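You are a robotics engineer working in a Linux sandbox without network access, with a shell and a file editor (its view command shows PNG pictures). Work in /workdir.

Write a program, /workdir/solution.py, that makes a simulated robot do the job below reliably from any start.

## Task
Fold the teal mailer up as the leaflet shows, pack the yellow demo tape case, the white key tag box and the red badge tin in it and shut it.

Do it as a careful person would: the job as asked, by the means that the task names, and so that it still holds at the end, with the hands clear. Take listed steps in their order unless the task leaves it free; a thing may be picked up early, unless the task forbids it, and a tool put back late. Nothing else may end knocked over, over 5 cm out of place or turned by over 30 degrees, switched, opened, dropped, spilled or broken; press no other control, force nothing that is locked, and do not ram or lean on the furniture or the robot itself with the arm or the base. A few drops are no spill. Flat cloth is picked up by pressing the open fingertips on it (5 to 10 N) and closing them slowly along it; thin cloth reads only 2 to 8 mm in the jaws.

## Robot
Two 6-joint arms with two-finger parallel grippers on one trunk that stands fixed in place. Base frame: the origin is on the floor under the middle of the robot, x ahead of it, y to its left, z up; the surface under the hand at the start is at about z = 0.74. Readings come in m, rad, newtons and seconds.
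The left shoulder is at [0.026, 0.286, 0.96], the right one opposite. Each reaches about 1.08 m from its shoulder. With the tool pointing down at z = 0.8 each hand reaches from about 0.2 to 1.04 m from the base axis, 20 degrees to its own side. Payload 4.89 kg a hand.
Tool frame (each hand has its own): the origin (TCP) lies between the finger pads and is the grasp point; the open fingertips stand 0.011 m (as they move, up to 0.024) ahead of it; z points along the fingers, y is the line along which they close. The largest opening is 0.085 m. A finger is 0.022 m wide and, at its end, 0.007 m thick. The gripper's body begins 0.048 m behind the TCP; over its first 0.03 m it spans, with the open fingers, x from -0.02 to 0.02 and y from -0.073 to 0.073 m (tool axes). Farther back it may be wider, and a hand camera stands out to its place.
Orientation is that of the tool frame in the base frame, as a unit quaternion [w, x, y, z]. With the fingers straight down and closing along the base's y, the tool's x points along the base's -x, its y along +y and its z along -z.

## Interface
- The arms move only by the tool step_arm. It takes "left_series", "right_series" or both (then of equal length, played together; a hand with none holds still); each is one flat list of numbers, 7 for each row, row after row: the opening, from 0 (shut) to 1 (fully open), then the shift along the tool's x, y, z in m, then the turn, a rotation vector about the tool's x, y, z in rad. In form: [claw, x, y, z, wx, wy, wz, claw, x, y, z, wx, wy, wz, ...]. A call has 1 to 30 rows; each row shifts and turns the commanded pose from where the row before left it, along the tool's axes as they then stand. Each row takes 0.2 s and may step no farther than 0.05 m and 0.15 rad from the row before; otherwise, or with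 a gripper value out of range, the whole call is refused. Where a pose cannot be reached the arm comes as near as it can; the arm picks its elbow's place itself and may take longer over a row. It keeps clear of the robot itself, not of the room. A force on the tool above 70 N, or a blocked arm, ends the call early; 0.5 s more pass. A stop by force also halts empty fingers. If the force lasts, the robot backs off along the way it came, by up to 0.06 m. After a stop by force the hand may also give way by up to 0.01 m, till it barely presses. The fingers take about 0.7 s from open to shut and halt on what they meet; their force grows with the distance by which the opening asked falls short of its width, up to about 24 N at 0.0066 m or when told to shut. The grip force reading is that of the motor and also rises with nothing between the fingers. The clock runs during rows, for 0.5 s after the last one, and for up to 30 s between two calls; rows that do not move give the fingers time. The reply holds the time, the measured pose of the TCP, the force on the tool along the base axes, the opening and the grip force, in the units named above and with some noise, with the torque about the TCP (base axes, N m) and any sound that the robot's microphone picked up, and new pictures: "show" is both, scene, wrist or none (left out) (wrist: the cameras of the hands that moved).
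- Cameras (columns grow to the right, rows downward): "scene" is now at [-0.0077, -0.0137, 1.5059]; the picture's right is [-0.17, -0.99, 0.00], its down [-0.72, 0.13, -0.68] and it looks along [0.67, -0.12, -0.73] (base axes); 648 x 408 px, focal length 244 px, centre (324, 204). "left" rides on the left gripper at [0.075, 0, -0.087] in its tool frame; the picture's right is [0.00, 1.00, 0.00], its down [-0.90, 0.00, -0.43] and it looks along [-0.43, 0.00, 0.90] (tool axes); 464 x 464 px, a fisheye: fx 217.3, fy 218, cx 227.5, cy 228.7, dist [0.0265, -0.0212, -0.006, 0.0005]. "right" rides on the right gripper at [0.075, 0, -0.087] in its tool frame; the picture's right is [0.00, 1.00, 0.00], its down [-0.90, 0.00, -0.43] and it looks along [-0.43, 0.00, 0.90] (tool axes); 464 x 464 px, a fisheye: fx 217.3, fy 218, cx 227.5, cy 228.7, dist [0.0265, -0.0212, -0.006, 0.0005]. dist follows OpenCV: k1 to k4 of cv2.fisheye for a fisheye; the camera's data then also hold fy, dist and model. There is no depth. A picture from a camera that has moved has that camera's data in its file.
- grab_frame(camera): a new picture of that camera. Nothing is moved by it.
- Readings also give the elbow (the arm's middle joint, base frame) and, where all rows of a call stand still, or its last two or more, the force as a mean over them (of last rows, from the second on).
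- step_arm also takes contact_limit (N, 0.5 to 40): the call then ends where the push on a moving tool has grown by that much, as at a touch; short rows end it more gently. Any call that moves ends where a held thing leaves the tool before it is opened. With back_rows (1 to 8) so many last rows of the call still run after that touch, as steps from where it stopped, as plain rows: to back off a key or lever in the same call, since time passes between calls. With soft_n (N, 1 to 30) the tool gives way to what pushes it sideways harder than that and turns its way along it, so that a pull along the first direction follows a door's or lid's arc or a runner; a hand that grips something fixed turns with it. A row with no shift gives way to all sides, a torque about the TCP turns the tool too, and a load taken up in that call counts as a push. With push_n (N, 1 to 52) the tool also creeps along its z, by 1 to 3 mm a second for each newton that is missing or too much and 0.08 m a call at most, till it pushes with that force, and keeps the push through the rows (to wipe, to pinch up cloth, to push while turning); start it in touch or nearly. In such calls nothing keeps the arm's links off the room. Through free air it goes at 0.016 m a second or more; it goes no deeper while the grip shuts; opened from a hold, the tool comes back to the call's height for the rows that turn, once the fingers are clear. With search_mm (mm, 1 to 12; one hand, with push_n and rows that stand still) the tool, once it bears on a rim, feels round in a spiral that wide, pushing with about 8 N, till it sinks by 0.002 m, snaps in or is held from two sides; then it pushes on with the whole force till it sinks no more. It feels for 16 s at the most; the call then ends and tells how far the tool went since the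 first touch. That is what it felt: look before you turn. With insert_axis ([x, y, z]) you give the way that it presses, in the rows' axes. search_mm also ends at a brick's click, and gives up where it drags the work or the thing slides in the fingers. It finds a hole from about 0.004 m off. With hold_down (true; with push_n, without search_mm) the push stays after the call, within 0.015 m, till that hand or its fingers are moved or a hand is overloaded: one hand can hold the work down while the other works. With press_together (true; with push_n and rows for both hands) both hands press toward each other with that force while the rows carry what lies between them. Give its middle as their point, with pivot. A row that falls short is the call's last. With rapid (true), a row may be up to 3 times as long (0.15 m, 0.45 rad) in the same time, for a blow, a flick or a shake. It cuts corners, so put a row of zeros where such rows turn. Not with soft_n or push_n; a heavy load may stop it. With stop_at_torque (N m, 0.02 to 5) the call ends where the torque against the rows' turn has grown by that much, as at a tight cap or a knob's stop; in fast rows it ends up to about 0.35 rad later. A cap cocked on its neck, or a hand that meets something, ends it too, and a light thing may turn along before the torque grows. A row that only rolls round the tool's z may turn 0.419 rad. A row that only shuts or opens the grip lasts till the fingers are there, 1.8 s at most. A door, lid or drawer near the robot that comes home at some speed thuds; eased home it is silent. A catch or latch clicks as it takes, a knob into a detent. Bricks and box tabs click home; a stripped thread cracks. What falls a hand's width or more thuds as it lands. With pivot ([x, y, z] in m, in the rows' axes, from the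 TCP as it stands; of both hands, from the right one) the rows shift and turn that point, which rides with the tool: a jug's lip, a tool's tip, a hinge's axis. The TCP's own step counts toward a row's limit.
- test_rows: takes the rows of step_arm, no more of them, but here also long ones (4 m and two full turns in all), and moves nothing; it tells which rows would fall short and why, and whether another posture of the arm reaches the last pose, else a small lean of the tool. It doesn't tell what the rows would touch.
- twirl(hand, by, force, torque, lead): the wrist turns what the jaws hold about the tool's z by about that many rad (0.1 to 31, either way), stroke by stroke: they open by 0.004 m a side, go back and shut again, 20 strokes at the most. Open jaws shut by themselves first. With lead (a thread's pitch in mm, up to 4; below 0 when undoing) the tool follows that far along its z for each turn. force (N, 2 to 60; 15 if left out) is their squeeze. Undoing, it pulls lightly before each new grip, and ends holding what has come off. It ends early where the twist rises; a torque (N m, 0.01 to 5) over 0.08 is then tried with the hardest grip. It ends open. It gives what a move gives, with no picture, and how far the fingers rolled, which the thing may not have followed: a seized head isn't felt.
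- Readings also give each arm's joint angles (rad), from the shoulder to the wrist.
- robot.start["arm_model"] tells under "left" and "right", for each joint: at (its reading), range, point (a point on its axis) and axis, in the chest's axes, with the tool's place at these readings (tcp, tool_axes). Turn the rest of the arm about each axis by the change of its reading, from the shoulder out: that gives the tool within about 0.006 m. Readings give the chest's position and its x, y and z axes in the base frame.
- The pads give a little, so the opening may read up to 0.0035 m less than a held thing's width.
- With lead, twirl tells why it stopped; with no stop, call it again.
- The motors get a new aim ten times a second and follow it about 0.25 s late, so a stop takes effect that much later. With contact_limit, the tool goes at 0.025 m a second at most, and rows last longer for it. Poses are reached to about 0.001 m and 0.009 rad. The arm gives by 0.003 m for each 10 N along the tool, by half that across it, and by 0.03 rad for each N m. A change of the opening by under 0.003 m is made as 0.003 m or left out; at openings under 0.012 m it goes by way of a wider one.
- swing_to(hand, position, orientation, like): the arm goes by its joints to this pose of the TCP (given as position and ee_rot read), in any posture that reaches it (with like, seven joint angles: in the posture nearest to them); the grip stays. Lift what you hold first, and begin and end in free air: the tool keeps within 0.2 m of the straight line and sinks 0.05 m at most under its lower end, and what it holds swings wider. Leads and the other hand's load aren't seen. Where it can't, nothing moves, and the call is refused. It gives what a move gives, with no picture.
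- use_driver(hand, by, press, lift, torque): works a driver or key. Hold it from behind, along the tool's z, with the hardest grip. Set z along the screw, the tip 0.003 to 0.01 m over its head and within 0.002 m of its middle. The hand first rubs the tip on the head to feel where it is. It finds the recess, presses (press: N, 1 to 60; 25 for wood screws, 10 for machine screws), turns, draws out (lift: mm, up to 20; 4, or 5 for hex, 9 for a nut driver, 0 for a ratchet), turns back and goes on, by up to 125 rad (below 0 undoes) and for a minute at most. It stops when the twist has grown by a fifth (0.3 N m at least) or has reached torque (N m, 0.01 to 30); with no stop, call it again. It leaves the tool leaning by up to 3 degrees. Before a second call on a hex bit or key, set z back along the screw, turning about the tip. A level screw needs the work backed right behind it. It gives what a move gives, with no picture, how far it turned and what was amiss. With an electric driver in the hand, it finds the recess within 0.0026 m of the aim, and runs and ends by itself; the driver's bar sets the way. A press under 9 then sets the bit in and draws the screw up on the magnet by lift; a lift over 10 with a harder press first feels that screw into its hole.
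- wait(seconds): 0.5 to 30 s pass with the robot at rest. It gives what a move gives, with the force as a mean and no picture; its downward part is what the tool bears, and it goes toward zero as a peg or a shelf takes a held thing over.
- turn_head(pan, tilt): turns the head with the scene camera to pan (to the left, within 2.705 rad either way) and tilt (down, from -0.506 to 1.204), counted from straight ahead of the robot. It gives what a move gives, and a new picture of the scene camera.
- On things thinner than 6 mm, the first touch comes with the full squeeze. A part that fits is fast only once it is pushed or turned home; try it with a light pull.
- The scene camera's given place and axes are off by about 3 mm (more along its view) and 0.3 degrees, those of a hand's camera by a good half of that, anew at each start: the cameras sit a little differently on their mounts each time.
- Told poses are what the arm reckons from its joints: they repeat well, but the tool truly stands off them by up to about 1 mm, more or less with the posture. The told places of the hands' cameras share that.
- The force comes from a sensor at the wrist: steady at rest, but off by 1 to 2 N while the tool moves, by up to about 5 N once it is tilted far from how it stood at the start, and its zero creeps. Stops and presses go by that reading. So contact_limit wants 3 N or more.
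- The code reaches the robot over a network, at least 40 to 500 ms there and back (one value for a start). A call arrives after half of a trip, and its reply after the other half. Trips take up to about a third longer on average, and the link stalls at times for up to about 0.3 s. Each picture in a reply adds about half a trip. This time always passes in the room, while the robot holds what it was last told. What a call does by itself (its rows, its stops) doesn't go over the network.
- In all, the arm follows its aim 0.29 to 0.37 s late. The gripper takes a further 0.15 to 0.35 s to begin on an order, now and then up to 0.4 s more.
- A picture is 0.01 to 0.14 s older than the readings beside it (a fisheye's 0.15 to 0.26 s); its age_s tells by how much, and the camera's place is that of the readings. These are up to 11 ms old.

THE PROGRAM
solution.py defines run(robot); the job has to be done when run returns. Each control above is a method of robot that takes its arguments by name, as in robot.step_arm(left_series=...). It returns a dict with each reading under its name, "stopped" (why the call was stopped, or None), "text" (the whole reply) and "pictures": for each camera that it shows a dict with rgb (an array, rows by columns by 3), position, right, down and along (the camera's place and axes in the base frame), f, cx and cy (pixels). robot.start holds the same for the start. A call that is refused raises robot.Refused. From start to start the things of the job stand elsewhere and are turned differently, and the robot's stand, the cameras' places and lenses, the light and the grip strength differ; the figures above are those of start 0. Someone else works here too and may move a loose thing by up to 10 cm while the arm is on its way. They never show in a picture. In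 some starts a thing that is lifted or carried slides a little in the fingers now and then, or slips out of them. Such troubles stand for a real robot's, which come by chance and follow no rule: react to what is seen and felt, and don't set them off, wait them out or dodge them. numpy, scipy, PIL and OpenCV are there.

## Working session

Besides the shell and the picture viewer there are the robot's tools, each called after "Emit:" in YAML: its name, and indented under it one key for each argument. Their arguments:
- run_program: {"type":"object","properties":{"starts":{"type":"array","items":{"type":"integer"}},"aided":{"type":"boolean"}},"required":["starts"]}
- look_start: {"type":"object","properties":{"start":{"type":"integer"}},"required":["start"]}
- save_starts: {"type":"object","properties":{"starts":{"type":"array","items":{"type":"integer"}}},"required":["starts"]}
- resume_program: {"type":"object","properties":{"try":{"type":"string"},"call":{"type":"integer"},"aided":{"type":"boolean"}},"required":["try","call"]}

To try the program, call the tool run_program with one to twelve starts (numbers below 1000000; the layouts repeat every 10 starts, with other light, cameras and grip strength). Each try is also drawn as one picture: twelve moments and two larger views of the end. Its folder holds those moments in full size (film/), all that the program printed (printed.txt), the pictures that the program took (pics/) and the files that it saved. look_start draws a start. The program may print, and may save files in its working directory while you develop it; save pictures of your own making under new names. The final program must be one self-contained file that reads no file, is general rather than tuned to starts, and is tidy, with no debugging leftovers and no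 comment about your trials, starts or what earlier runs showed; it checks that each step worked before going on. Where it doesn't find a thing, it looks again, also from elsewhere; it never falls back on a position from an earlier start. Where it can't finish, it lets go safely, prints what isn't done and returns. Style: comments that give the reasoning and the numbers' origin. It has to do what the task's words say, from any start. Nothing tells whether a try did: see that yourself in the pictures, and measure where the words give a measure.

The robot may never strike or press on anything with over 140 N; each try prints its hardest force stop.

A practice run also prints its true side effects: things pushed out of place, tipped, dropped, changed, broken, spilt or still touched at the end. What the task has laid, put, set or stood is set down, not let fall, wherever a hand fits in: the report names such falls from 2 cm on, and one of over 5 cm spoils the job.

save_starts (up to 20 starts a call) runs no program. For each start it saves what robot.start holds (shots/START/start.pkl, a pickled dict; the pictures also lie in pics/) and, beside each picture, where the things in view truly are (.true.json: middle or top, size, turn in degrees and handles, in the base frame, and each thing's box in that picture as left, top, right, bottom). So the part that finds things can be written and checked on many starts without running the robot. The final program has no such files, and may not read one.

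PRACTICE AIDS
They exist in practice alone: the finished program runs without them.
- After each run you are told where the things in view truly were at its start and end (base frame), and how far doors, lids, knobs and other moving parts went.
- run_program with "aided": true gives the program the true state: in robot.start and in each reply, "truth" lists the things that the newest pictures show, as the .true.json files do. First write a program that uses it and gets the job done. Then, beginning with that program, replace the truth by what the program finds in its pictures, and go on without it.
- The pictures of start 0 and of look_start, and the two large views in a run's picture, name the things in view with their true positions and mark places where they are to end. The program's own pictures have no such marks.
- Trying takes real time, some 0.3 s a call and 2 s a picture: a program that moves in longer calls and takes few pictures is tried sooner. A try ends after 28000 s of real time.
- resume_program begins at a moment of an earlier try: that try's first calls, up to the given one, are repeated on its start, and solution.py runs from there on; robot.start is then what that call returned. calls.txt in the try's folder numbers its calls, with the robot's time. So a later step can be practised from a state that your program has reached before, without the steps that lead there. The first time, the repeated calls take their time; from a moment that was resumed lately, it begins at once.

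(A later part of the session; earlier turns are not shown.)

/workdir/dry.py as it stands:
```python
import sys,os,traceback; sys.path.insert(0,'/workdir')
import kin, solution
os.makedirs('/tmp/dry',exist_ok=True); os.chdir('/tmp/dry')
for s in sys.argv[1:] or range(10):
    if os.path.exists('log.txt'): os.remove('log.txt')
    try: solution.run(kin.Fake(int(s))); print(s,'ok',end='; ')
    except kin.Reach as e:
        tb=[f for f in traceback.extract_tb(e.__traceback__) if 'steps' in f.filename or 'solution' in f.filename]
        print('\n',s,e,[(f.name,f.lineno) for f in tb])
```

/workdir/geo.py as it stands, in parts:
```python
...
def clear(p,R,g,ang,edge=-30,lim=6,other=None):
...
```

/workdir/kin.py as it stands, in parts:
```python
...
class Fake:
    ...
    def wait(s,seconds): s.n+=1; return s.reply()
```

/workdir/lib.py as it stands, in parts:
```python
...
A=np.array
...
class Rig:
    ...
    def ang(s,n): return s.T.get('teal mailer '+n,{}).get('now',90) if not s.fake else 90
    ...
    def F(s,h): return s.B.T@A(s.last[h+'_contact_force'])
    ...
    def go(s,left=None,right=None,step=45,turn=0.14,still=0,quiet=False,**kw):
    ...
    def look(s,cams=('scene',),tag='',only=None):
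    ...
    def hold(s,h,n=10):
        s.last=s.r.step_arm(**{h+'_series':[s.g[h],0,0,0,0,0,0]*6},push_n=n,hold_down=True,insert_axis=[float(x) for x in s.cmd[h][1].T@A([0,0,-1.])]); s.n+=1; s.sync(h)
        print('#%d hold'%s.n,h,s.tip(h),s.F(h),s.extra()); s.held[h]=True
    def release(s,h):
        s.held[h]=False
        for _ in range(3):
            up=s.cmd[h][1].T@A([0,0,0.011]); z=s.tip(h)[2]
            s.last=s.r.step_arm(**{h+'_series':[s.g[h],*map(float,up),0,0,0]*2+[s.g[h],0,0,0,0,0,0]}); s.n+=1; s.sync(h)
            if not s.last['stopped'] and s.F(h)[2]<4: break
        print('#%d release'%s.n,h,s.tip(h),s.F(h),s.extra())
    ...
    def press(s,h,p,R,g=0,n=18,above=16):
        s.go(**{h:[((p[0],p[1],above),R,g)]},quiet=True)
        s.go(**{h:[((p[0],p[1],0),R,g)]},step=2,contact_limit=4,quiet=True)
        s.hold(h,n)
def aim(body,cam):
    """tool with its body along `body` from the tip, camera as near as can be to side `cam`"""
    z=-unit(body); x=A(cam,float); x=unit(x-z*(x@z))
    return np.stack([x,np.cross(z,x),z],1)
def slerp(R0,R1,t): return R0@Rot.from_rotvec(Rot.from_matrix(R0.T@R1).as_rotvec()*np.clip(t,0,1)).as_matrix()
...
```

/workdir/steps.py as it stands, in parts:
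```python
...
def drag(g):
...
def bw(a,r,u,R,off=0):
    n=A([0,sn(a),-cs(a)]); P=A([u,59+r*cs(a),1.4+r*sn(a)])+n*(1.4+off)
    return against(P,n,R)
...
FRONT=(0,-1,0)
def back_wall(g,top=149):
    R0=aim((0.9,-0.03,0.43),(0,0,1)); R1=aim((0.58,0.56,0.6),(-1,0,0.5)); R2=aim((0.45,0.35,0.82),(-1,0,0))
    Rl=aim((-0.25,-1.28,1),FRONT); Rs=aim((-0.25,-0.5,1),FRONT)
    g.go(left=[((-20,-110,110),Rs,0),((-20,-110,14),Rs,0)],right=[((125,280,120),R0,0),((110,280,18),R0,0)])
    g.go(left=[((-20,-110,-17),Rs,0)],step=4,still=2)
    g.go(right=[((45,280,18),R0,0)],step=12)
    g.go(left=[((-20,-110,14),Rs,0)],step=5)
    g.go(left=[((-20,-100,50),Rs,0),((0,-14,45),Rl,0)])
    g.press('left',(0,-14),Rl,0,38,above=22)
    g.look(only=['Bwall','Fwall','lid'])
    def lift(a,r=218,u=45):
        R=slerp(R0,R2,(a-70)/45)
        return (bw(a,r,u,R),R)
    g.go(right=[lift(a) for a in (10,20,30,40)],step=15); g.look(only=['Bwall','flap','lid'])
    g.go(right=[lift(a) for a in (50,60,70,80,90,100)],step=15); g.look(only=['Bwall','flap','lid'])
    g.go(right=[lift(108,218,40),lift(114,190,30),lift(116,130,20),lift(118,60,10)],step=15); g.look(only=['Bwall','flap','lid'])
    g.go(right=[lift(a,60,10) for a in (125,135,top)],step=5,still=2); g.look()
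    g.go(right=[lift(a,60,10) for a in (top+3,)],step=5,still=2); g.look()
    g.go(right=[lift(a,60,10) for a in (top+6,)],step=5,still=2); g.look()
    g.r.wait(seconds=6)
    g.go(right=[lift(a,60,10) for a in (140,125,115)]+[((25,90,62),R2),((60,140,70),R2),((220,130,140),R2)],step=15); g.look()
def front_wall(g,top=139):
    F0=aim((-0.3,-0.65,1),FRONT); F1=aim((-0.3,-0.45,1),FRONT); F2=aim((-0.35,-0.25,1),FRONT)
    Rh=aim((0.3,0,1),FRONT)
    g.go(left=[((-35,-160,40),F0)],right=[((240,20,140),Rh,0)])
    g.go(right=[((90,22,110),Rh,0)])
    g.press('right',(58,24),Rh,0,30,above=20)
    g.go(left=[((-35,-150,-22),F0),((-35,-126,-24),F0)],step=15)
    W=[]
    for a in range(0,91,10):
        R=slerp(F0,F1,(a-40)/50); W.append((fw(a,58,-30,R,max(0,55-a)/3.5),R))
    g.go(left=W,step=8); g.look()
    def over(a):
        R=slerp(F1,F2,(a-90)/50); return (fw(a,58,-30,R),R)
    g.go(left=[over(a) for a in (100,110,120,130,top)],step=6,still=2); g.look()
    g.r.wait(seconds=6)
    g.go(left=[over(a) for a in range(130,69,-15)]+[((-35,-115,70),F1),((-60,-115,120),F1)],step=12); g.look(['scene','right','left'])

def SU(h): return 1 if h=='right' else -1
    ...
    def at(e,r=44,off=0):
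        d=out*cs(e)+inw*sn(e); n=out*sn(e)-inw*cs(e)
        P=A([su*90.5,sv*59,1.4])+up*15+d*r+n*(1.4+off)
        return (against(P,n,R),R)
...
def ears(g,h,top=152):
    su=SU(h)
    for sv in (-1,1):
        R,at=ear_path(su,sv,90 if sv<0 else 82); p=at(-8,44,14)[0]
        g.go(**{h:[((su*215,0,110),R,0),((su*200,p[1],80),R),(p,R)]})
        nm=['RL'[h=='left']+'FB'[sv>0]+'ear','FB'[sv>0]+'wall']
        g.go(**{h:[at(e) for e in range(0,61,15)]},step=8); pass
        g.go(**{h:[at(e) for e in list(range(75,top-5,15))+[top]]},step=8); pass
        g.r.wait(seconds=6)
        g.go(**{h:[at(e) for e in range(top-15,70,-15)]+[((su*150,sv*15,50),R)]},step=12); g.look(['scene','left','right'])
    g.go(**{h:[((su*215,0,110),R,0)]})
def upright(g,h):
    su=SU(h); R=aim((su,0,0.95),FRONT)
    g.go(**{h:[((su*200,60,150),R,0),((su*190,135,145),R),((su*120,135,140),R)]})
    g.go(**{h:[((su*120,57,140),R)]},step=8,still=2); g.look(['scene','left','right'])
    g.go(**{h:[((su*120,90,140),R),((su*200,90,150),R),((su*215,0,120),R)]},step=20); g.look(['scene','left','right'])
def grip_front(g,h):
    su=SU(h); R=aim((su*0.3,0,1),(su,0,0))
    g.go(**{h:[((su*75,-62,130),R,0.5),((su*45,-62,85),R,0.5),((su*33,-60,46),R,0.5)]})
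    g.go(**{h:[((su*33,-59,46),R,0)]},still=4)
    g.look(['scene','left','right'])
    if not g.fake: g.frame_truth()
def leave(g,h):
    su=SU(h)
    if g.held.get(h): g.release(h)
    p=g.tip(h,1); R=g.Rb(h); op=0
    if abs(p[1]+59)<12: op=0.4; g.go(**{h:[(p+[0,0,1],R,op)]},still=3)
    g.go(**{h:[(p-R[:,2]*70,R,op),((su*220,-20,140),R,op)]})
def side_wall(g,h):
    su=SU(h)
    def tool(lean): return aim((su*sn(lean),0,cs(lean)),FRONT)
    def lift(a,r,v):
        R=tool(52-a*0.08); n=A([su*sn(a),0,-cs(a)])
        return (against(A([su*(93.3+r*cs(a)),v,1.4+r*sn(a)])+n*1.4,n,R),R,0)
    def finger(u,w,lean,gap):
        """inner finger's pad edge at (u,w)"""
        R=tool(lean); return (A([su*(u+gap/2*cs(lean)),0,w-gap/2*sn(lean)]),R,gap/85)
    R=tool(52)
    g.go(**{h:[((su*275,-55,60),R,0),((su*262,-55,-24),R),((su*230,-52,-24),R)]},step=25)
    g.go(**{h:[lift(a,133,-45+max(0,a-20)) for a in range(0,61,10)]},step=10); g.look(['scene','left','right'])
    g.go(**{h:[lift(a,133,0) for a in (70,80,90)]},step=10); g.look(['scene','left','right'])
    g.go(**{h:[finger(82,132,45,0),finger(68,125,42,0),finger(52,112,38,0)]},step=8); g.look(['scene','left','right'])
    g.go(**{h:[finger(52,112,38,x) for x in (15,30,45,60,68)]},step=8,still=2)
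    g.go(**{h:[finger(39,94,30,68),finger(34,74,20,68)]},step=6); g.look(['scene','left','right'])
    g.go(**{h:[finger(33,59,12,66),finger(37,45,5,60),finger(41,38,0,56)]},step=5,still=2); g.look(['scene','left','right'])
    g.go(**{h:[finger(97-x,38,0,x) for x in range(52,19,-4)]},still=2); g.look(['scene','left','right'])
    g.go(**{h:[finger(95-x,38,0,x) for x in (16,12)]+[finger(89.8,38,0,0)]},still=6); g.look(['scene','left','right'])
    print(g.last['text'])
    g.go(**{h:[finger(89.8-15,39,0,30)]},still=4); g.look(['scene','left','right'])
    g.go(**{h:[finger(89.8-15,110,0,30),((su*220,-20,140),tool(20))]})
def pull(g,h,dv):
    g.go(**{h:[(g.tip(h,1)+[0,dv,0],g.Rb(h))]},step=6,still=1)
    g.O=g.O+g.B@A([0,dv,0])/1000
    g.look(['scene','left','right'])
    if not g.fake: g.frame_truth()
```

```bash
cd /workdir
python - <<'E'
s=open('/workdir/steps.py').read()
s=s.replace("def back_wall(g,top=149)","def back_wall(g,top=148)")
s=s.replace("""    g.go(right=[lift(a,60,10) for a in (top+3,)],step=5,still=2); g.look()
    g.go(right=[lift(a,60,10) for a in (top+6,)],step=5,still=2); g.look()
""","")
s=s.replace("def front_wall(g,top=139)","def front_wall(g,top=153)").replace("(100,110,120,130,top)","(100,110,120,130,140,top)").replace("90 if sv<0 else 82","90 if sv<0 else 77")
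s=s.replace("p=at(-8,44,14)[0]","p=at(-22,44,10)[0]").replace("for e in range(0,61,15)","for e in range(-15,61,15)").replace("for a in range(130,69,-15)","for a in range(140,69,-15)")
i=s.index("def upright"); j=s.index("def grip_front")
s=s[:i]+"""def prop(g,h):
    su=SU(h); R=aim((su,0,0.95),FRONT)
    g.go(**{h:[((su*215,60,150),R,0),((su*195,150,145),R),((su*120,150,140),R)]})
    g.go(**{h:[((su*120,58,140),R)]},step=10,still=2); g.look(['scene','left','right'])
def unprop(g,h):
    su=SU(h); R=aim((su,0,0.95),FRONT)
    g.go(**{h:[((su*120,100,140),R),((su*200,100,150),R),((su*220,0,140),R)]},step=15)
"""+s[j:]
i=s.index("    g.go(**{h:[finger(97-x,38"); j=s.index("def pull")
s=s[:i]+"""    o='left' if h=='right' else 'right'
    leave(g,o); prop(g,o)
    g.go(**{h:[finger(97-x,38,0,x) for x in range(52,19,-4)]},still=2); g.look(['scene','left','right'])
    g.go(**{h:[finger(95-x,38,0,x) for x in (17,14)]},still=5); g.look(['scene','left','right'])
    g.go(**{h:[finger(89.8,38,0,0)]},still=6); g.look(['scene','left','right'])
    g.hold(h,25); g.look(['scene','left','right'])
    g.release(h)
    g.go(**{h:[finger(89.8-15,39,0,30)]},still=4); g.look(['scene','left','right'])
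    g.go(**{h:[finger(89.8-15,110,0,30),((su*220,-20,140),tool(20))]})
    unprop(g,o); g.look(['scene','left','right'])
"""+s[j:]
s=s.replace("""    g.go(**{h:[lift(a,133,-45+max(0,a-20)) for a in range(0,61,10)]},step=10); g.look(['scene','left','right'])
    g.go(**{h:[lift(a,133,0) for a in (70,80,90)]},step=10); g.look(['scene','left','right'])
    g.go(**{h:[finger(82,132,45,0),finger(68,125,42,0),finger(52,112,38,0)]},step=8); g.look(['scene','left','right'])
""","""    g.go(**{h:[lift(a,133,min(0,-45+max(0,a-20))) for a in range(0,91,10)]},step=10)
    g.go(**{h:[finger(82,132,45,0),finger(68,125,42,0),finger(52,112,38,0)]},step=8)
""").replace("finger(34,74,20,68)]},step=6); g.look(['scene','left','right'])","finger(34,74,20,68)]},step=6)")
open('/workdir/steps.py','w').write(s)
s=open('lib.py').read()
s=s.replace("""        for _ in range(3):
            up=s.cmd[h][1].T@A([0,0,0.011])""","""        for _ in range(5):
            up=s.cmd[h][1].T@A([0,0,0.011 if s.last[h+'_finger_gap']<0.001 else min(0.006,max(0.001,s.F(h)[2]/6000))])""")
open('lib.py','w').write(s)
E
cat > solution.py <<'E'
import sys; sys.path.insert(0,'/workdir')
from steps import *
def run(robot):
    g=Rig(robot)
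    drag(g); back_wall(g); front_wall(g)
    leave(g,'right'); grip_front(g,'left'); ears(g,'right')
    leave(g,'left'); grip_front(g,'right'); ears(g,'left')
    pull(g,'right',-22); side_wall(g,'left')
    grip_front(g,'left'); side_wall(g,'right')
E
python dry.py
```

```text
0 ok; 1 ok; 2 ok; 3 ok; 4 ok; 5 ok; 6 ok; 7 ok; 8 ok; 9 ok; 
```

Emit:
run_program:
  starts: [3]
  aided: true

```text
start 3: the program crashed; ended at 301 s after 146 calls; force stops 1, the hardest at 75 N; side effects: tape mailer on the floor; picture: runs/021_start3/film.png
truly, at the start (base frame, m): teal mailer middle [0.672, -0.256, 0.741], turned -108.0 degrees; yellow demo tape case middle [0.733, 0.123, 0.783], turned -89.0 degrees; teal mailer inside top [0.676, -0.257, 0.743], turned -108.0 degrees; white key tag box middle [0.554, 0.165, 0.757], turned -14.0 degrees; red badge tin middle [0.653, 0.122, 0.758], turned -89.0 degrees; green patch plug middle [0.762, 0.268, 0.754], turned -90.0 degrees; yellow patch plug middle [0.762, 0.228, 0.754], turned -90.0 degrees; red patch plug middle [0.762, 0.308, 0.754], turned -90.0 degrees; blue patch plug middle [0.762, 0.348, 0.754], turned -90.0 degrees; order board middle [0.643, 0.121, 0.744], turned -89.0 degrees; orange patch plug middle [0.762, 0.388, 0.754], turned -90.0 degrees; purple patch plug middle [0.762, 0.428, 0.754], turned -90.0 degrees; green patch lead middle [0.895, 0.268, 0.752]; yellow patch lead middle [0.895, 0.228, 0.752]; red patch lead middle [0.895, 0.308, 0.752]; patch lead board middle [0.895, 0.328, 0.744], turned -90.0 degrees
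truly, at the end (base frame, m): yellow demo tape case middle [0.733, 0.123, 0.783], turned -89.0 degrees; white key tag box middle [0.554, 0.165, 0.757], turned -14.0 degrees; order board middle [0.643, 0.121, 0.744], turned -89.0 degrees
truly, parts that move: teal mailer left back ear turns from 90 (shut) to 0 (open) degrees: 0 at the start, -8.4 to 149.1 on the way, 89.4 at the end; teal mailer right back ear turns from 90 (shut) to 0 (open) degrees: 0 at the start, -8.4 to 147.3 on the way, 86.2 at the end; teal mailer left wall top turns from 90 (shut) to 0 (open) degrees: 0 at the start, 0 to 60.6 on the way, 38.2 at the end; teal mailer right wall top turns from 90 (shut) to 0 (open) degrees: 0 at the start, 0 to 1.2 on the way, 1.2 at the end; teal mailer left outer wall turns from 90 (shut) to 0 (open) degrees: -0 at the start, -0 to 90.4 on the way, 89.4 at the end; teal mailer right outer wall turns from 90 (shut) to 0 (open) degrees: -0 at the start, -0.1 to 0.2 on the way, 0.2 at the end; teal mailer left inner wall turns from 90 (shut) to 0 (open) degrees: 0 at the start, 0 to 112 on the way, 110.6 at the end; teal mailer right inner wall turns from 90 (shut) to 0 (open) degrees: 0 at the start, 0 to 1.2 on the way, 1.2 at the end
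Traceback (most recent call last):
  File "solution.py", line 9, in run
    grip_front(g,'left'); side_wall(g,'right')
                          ~~~~~~~~~^^^^^^^^^^^
  File "/workdir/steps.py", line 145, in side_wall
    g.go(**{h:[((su*275,-55,60),R,0),((su*262,-55,-24),R),((su*230,-52,-24),R)]},step=25)
    ~~~~^^^^^^^^^^^^^^^^^^^^^^^^^^^^^^^^^^^^^^^^^^^^^^^^^^^^^^^^^^^^^^^^^^^^^^^^^^^^^^^^^
  File "/workdir/lib.py", line 104, in go
    if short: raise RuntimeError(s.extra())
              ^^^^^^^^^^^^^^^^^^^^^^^^^^^^^
RuntimeError: right hand out of reach, approached as far as the arm can: row 19 (row 19: the arm would meet the other arm; short by 0.015 m and 0.105 rad) ; stops s
```

```bash
cd /workdir && cat $(ls -d runs/* | tail -1)/log.txt | cut -c1-200 | grep -v '^left\|^right\|^chest\|^head\|^clock' | awk '(NR>30 && NR<38) || NR>66'
```

```text
   #39  Bwall 76, Fwall 148, LBear -1, LFear -28, RBear -1, RFear -28, box [-1. -3.  1.] yaw -90.0 tilt 0
#40 l [ -60.  -114.7  120.5] F [ 0.6 -0.6  0.9] 
   #43  Bwall 76, Fwall 87, LBear -1, LFear -15, RBear -1, RFear -15, box [-1. -3.  1.] yaw -90.0 tilt 0
#44 release right [56.6 23.5 13.7] [-0.1 -0.1 -0.4] 
#45 r [220.8 -20.5 139. ] F [-0.1  0.5 -0.3] 
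#46 l [-32.9 -60.   45.9] F [-0.9  0.1  1.2] gap 42.8 
#47 l [-32.7 -58.4  46.1] F [-0.2 -0.3  0.7] gap 2.8 
   #91  Bwall 71, Fwall 90, LBear 88, LFear 87, RBear 86, RFear 87, box [-1.  0.  2.] yaw -90.0 tilt 0
#92 l [-229.6  -51.6  -22.5] F [-1.6  1.4  3. ] 
#93 l [-99.4   0.4 130.3] F [-1.7  0.5  2.2] 
#94 l [-52.    0.6 113.2] F [-1.3  1.5  4.3] 
#95 l [-77.9   0.6  92.5] F [-0.9  1.   3.9] gap 68.8 
#96 l [-65.3   0.5  64.1] F [-1.8  1.3  3.8] gap 68.3 
   drift left [1.  0.7 2.4]
#97 l [-68.    0.7  40.4] F [ 0.2 -0.   3.5] gap 57.3 
   #100  Bwall 71, Fwall 90, LBear 94, LFear 90, Lin 88, Lout 90, Ltop 40, RBear 86, RFear 87, box [ 1. -1.  2.] yaw -90.0 tilt 0
#101 r [ 34.6 -59.6  47.7] F [-0.5  0.8 -0.6] gap 34.0 
#102 r [221.1 -19.4 139.4] F [ 0.   0.4 -0.4] gap 34.0 
#103 r [120.4 150.3 140.7] F [ 0.6  0.2 -0.3] 
#104 r [120.5  58.7 140.6] F [ 1.   1.4 -0.7] 
   #107  Bwall 72, Fwall 89, LBear 89, LFear 89, Lin 94, Lout 89, Ltop 38, lid 5, RBear 86, RFear 87, Rwing 4, flap 1, box [-1. -9.  3.] yaw -100.0 tilt 8
#108 l [-86.    0.7  39.4] F [ 1.2 -1.5  0. ] gap 45.5 
   #111  Bwall 73, Fwall 89, LBear 89, LFear 90, Lin 110, Lout 89, Ltop 30, lid 5, RBear 86, Rwing 5, flap 1, box [-13.  -7.   4.] yaw -99.0 tilt 8
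#112 l [-86.9   0.2  39.3] F [ 1.1 -0.9 -0.1] gap 43.9 
   #115  Bwall 73, Fwall 89, LBear 89, LFear 90, Lin 111, Lout 89, Ltop 30, lid 5, RBear 86, Rwing 5, box [-14.  -7.   4.] yaw -99.0 tilt 8
#116 l [-88.8  -0.2  39. ] F [ 0.3 -1.5  0.4] gap 42.1 
   #119  Bwall 74, Fwall 89, LBear 89, LFear 90, Lin 111, Lout 89, Ltop 31, lid 5, RBear 86, Rwing 5, box [-14.  -6.   3.] yaw -98.0 tilt 8
#120 hold left [-88.8   3.4  34.8] [-2.9  1.5 20.5] 
   #123  Bwall 75, Fwall 89, LBear 89, LFear 90, Lin 111, Lout 89, Ltop 34, lid 8, RBear 86, Rwing 12, flap 1, box [-13.  -6.   2.] yaw -98.0 tilt 3
#125 release left [-89.5   0.7  33.2] [-1.8  0.1  3.7] 
#126 l [-89.4  -0.5  38. ] F [-0.6 -0.9 -0.3] gap 36.8 
   #129  Bwall 76, Fwall 89, LBear 89, LFear 90, Lin 112, Lout 89, Ltop 38, lid 5, RBear 86, Rwing 5, flap 1, box [-13.  -7.   4.] yaw -97.0 tilt 6
#130 l [-218.7  -21.9  139.3] F [0.4 0.2 1.2] gap 32.4 
#131 r [220.2   1.1 140. ] F [-0.3  0.7 -1.1] 
   #134  Bwall 77, Fwall 88, LBear 89, LFear 90, Lin 111, Lout 89, Ltop 38, lid 1, RBear 86, RFear 87, box [-146.   -9.   90.] yaw -89.0 tilt 18
#135 l [-32.4 -60.   44.7] F [-0.2  0.3  1.4] gap 43.2 heard: thud, thud
#136 l [-32.2 -58.6  44.6] F [-0.2  0.4  1.2] 
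   #139  box [ 127. -139. -682.] yaw 80.0 tilt 73
#140 r [173.4 -79.1  80.2] F [-26.  -18.4  12.2] right hand out of reach, approached as far as the arm can: row 19 (row 19: the arm would meet the other arm; short by 0.015 m and 0.105 rad) ; stops s
```

```bash
cd /workdir
python - <<'E'
s=open('/workdir/steps.py').read()
i=s.index("def back_wall"); j=s.index("def front_wall")
s=s[:i]+'''def back_wall(g,top=154):
    R0=aim((0.9,-0.03,0.43),(0,0,1)); R2=aim((0.45,0.35,0.82),(-1,0,0))
    Rl=aim((-0.25,-0.75,1),FRONT); Rs=aim((-0.25,-0.5,1),FRONT)
    g.go(left=[((-20,-115,110),Rs,0),((-20,-115,14),Rs,0)],right=[((125,280,120),R0,0),((110,280,18),R0,0)])
    g.go(left=[((-20,-115,-17),Rs,0)],step=4,still=2)
    g.go(right=[((45,280,18),R0,0)],step=12)
    g.go(left=[((-20,-115,14),Rs,0)],step=5)
    g.go(left=[((-20,-100,50),Rs,0),((10,-5,45),Rl,0)])
    g.press('left',(10,-5),Rl,0,32,above=22)
    def lift(a,r=218,u=45):
        R=slerp(R0,R2,(a-70)/45)
        return (bw(a,r,u,R),R)
    g.go(right=[lift(a) for a in range(10,101,10)],step=15)
    g.go(right=[lift(108,218,40),lift(114,190,30),lift(116,130,20),lift(118,60,10)],step=15)
    g.go(right=[lift(a,60,10) for a in (128,)],step=5,still=8); g.look()
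    def over(a): return (bw(a,60,-15,R2),R2)
    g.go(right=[over(a) for a in (110,95,80,62)],step=8)
    Rh=aim((-0.3,-0.1,1),(-1,0,0))
    g.go(left=[((-30,-30,60),Rl),((-160,-3,45),Rh)])
    g.press('left',(-158,-3),Rh,0,38,above=18); g.look()
    g.go(right=[over(a) for a in range(70,141,10)],step=6); g.look()
    g.go(right=[over(a) for a in (147,top)],step=4,still=2); g.look()
    g.go(right=[over(a) for a in (top+3,)],step=4,still=2); g.look()
    g.r.wait(seconds=6)
    g.go(right=[over(a) for a in (140,125,110,95,80)]+[((25,110,62),R2),((60,140,70),R2),((220,130,140),R2)],step=12); g.look()
'''+s[j:]
s=s.replace("g.go(left=[((-35,-160,40),F0)],right","g.go(left=[((-170,-100,120),aim((-0.3,-0.2,1),(-1,-1,0))),((-100,-160,80),F0),((-35,-160,40),F0)],right")
s=s.replace("def front_wall(g,top=153)","def front_wall(g,top=150)").replace("90 if sv<0 else 77","90 if sv<0 else 85")
i=s.index("def prop"); j=s.index("def grip_front")
s=s[:i]+"""def upright(g,h):
    su=SU(h); R=aim((su,0,0.95),FRONT)
    g.go(**{h:[((su*215,60,150),R,0),((su*195,150,145),R),((su*120,150,140),R)]})
    g.go(**{h:[((su*120,100,140),R)]},step=15)
    g.go(**{h:[((su*120,59,140),R)]},step=5,still=2); g.look(['scene','left','right'])
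    g.go(**{h:[((su*120,80,140),R)]},step=3)
    g.go(**{h:[((su*130,100,140),R),((su*200,100,150),R),((su*220,0,140),R)]}); g.look(['scene','left','right'])
"""+s[j:]
s=s.replace("""    o='left' if h=='right' else 'right'
    leave(g,o); prop(g,o)
""","").replace("    unprop(g,o); g.look","    g.look")
s=s.replace("""    g.go(**{h:[finger(89.8-15,39,0,30)]},still=4); g.look(['scene','left','right'])
    g.go(**{h:[finger(89.8-15,110,0,30),""","""    g.go(**{h:[finger(89.8-20,39,0,40)]},still=4); g.look(['scene','left','right'])
    nm='right' if su>0 else 'left'
    assert g.fake or g.ang(nm+' inner wall')+g.ang(nm+' wall top')>172
    g.go(**{h:[finger(89.8-20,110,0,40),""")
s=s.replace("[((su*75,-62,130),R,0.5),((su*45,-62,85),R,0.5),((su*33,-60,46),R,0.5)]","[((su*75,-62,140),R,0.5),((su*45,-62,90),R,0.5),((su*33,-60,46),R,0.5)]")
open('/workdir/steps.py','w').write(s)
E
cat > solution.py <<'E'
import sys; sys.path.insert(0,'/workdir')
from steps import *
def run(robot):
    g=Rig(robot)
    drag(g); back_wall(g); front_wall(g)
    leave(g,'right'); grip_front(g,'left'); ears(g,'right')
    leave(g,'left'); grip_front(g,'right'); ears(g,'left')
    pull(g,'right',-20); upright(g,'left'); side_wall(g,'left')
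    leave(g,'right'); grip_front(g,'left'); side_wall(g,'right')
E
python dry.py; python - <<'E'
import sys; sys.path.insert(0,'/workdir')
from steps import *
import geo, builtins
P=builtins.print
Rl=aim((-0.25,-0.75,1),FRONT);Rh=aim((-0.3,-0.1,1),(-1,0,0));R2=aim((0.45,0.35,0.82),(-1,0,0))
P(geo.clear((10,-5,10),Rl,0,{'Bwall':128}))
for a in (62,80,100,140,155): P(a,geo.clear((-158,-3,6),Rh,0,{'Bwall':a},lim=12),geo.clear(bw(a,60,-15,R2),R2,0,{'Bwall':a},other=((-158,-3,6),Rh,0)))
E
```

```text
0 ok; 1 ok; 2 ok; 3 ok; 4 ok; 5 ok; 6 ok; 7 ok; 8 ok; 9 ok; ['pad/base -1', 'pad/table 2', 'body/lid 2', 'body/flap 2', 'wrist/flap -1']
62 ['pad/Lout 1', 'pad/Ltop -1', 'pad/Lin 3', 'pad/table 2', 'foll/Ltop 11', 'foll/Lin 10'] ['pad/Bwall -1', 'pad/lid -1', 'foll/Bwall -1', 'foll/lid -1', 'spring/lid -1', 'body/lid -1', 'body/flap -1', 'body/Rwing 1', 'cam/lid -0', 'cam/flap -1', 'wrist/flap -0']
80 ['pad/Lout 1', 'pad/Ltop -1', 'pad/Lin 3', 'pad/table 2', 'foll/Ltop 11', 'foll/Lin 10'] ['pad/Bwall -0', 'pad/lid 3', 'foll/Bwall 0', 'foll/lid -1', 'spring/lid 2', 'coup/lid -1', 'body/lid -1', 'body/flap -1', 'wrist/flap 2']
100 ['pad/Lout 1', 'pad/Ltop -1', 'pad/Lin 3', 'pad/table 2', 'foll/Ltop 11', 'foll/Lin 10'] ['pad/Bwall 0', 'foll/Bwall 5', 'foll/lid 4', 'coup/lid -1']
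140 ['pad/Lout 1', 'pad/Ltop -1', 'pad/Lin 3', 'pad/table 2', 'foll/Ltop 11', 'foll/Lin 10', 'body/Lwing 10'] ['pad/Bwall -0']
155 ['pad/LBear 9', 'pad/Lout 1', 'pad/Ltop -1', 'pad/Lin 3', 'pad/table 2', 'foll/LBear 8', 'foll/Ltop 11', 'foll/Lin 10'] ['pad/Bwall 0', 'pad/lid 5']
```

```bash
cd /workdir && python - <<'E'
s=open('/workdir/steps.py').read()
i=s.index("    g.go(right=[lift(a) for a in range(10,101,10)]"); j=s.index("    Rh=aim((-0.3,-0.1,1)")
s=s[:i]+'''    g.go(right=[lift(a) for a in range(10,121,10)],step=15,still=6); g.look()
    g.go(right=[lift(a) for a in range(110,49,-10)],step=20)
    def over(a): return (bw(a,60,-15,R2),R2)
'''+s[j:]
s=s.replace("    g.go(right=[over(a) for a in range(70,141,10)],step=6); g.look()\n","""    g.go(right=[lift(a) for a in range(60,101,10)]+[lift(108,218,40),lift(114,190,30),lift(116,130,15),lift(118,60,-10)],step=15); g.look()
    g.go(right=[over(a) for a in range(120,141,10)],step=6); g.look()
""")
s=s.replace("Rl=aim((-0.25,-0.75,1),FRONT)","Rl=aim((-0.25,-0.7,1),FRONT)").replace("(140,125,110,95,80)]+[((25,110,62),R2)","(145,135,125,115)]+[((10,90,62),R2)")
open('/workdir/steps.py','w').write(s)
E
python dry.py
```

```text
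0 ok; 1 ok; 2 ok; 3 ok; 4 ok; 5 ok; 6 ok; 7 ok; 8 ok; 9 ok; 
```

Emit:
run_program:
  starts: [3]
  aided: true

```text
start 3: the program crashed; ended at 173 s after 71 calls; force stops 0; side effects: tape mailer on the floor; picture: runs/022_start3/film.png
truly, at the start (base frame, m): teal mailer middle [0.672, -0.256, 0.741], turned -108.0 degrees; yellow demo tape case middle [0.733, 0.123, 0.783], turned -89.0 degrees; teal mailer inside top [0.676, -0.257, 0.743], turned -108.0 degrees; white key tag box middle [0.554, 0.165, 0.757], turned -14.0 degrees; red badge tin middle [0.653, 0.122, 0.758], turned -89.0 degrees; green patch plug middle [0.762, 0.268, 0.754], turned -90.0 degrees; yellow patch plug middle [0.762, 0.228, 0.754], turned -90.0 degrees; red patch plug middle [0.762, 0.308, 0.754], turned -90.0 degrees; blue patch plug middle [0.762, 0.348, 0.754], turned -90.0 degrees; order board middle [0.643, 0.121, 0.744], turned -89.0 degrees; orange patch plug middle [0.762, 0.388, 0.754], turned -90.0 degrees; purple patch plug middle [0.762, 0.428, 0.754], turned -90.0 degrees; green patch lead middle [0.895, 0.268, 0.752]; yellow patch lead middle [0.895, 0.228, 0.752]; red patch lead middle [0.895, 0.308, 0.752]; patch lead board middle [0.895, 0.328, 0.744], turned -90.0 degrees
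truly, at the end (base frame, m): teal mailer middle [-0.009, -0.577, 0.061], turned -9.0 degrees; teal mailer inside top [-0.009, -0.575, 0.058], turned -9.0 degrees; white key tag box middle [0.554, 0.165, 0.757], turned -14.0 degrees; order board middle [0.643, 0.121, 0.744], turned -89.0 degrees
truly, parts that move: teal mailer left back ear turns from 90 (shut) to 0 (open) degrees: 0 at the start, -27.8 to 0 on the way, -12.1 at the end; teal mailer right back ear turns from 90 (shut) to 0 (open) degrees: 0 at the start, -27.8 to 0 on the way, -12.1 at the end; teal mailer left wall top turns from 90 (shut) to 0 (open) degrees: 0 at the start, 0 to 0.8 on the way, 0.1 at the end; teal mailer right wall top turns from 90 (shut) to 0 (open) degrees: 0 at the start, 0 to 0 on the way, 0 at the end; teal mailer left outer wall turns from 90 (shut) to 0 (open) degrees: -0 at the start, -0.1 to -0 on the way, -0 at the end; teal mailer right outer wall turns from 90 (shut) to 0 (open) degrees: -0 at the start, -0 to 0.1 on the way, 0 at the end; teal mailer left inner wall turns from 90 (shut) to 0 (open) degrees: 0 at the start, 0 to 0 on the way, 0 at the end; teal mailer right inner wall turns from 90 (shut) to 0 (open) degrees: 0 at the start, 0 to 0 on the way, 0 at the end
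Traceback (most recent call last):
  File "solution.py", line 6, in run
    leave(g,'right'); grip_front(g,'left'); ears(g,'right')
                                            ~~~~^^^^^^^^^^^
  File "/workdir/steps.py", line 114, in ears
    g.go(**{h:[((su*215,0,110),R,0),((su*200,p[1],80),R),(p,R)]})
    ~~~~^^^^^^^^^^^^^^^^^^^^^^^^^^^^^^^^^^^^^^^^^^^^^^^^^^^^^^^^^
  File "/workdir/lib.py", line 104, in go
    if short: raise RuntimeError(s.extra())
              ^^^^^^^^^^^^^^^^^^^^^^^^^^^^^
RuntimeError: right hand out of reach, approached as far as the arm can: row 7 (row 7: the arm would meet the robot's body; short by 0.021 m and 0.0 rad)
```

```bash
cd /workdir && cat $(ls -d runs/* | tail -1)/log.txt | cut -c1-200 | awk '(NR>10 && NR<30) || (NR>72 && (/^   #/ || /heard/ || /hold/))'
```

```text
#17 hold left [11.1 -4.1  8.7] [-6.4 -3.8 32.6] 
#19 r [ 34.5 -41.  193. ] F [0.  1.7 0.1] 
   #20  Bwall 114, Fwall -2, lid 7, flap 2, box [-2. -3.  1.] yaw -88.0 tilt 0
#21 r [ 49.7 206.9 157.6] F [-0.  -0.1 -0.1] 
#22 release left [11.2 -4.2 13.8] [ 0.5 -1.4  1. ] 
#23 l [-159.7   -3.9   45.8] F [ 0.5 -0.4  0.8] 
#26 hold left [-157.8   -3.4    5.1] [-5.1 -7.2 36.3] 
   #27  Bwall 54, Fwall -2, Ltop 1, lid 1, flap 1, box [-2. -4.  2.] yaw -88.0 tilt 0
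#28 r [-19.7  40.6  57.5] F [1.  2.7 1.1] 
   #29  Bwall 112, Lwing -4, Ltop 1, lid -2, flap 1, box [-2. -4.  2.] yaw -88.0 tilt 0
#30 r [-24.2  22.7  44.8] F [2.  2.6 3.9] 
   #31  Bwall 134, Fwall -2, Lwing -29, Ltop 1, lid -4, box [-2. -4.  1.] yaw -88.0 tilt 0
#32 r [-23.6  11.6  38.5] F [ 3.2  7.9 11.5] 
   #33  Bwall 143, Fwall -2, LBear -13, Lwing -10, Ltop 1, RBear -13, box [-2. -9.  1.] yaw -90.0 tilt 0
#34 r [-23.7   9.2  36. ] F [ 3.6  8.2 10.6] 
   #35  Bwall 146, Fwall -1, LBear -21, Lwing -10, Ltop 1, RBear -21, box [ -2. -10.   1.] yaw -90.0 tilt 0
#37 r [219.5 129.  139.2] F [ 0.   0.8 -0.1] 
   #38  Bwall 128, Fwall -1, LBear -12, Lwing -7, Ltop 1, lid 1, RBear -12, box [ -2. -10.   2.] yaw -90.0 tilt 0
#39 release left [-158.4   -3.8   11.4] [-0.8  0.2  1.6] 
```

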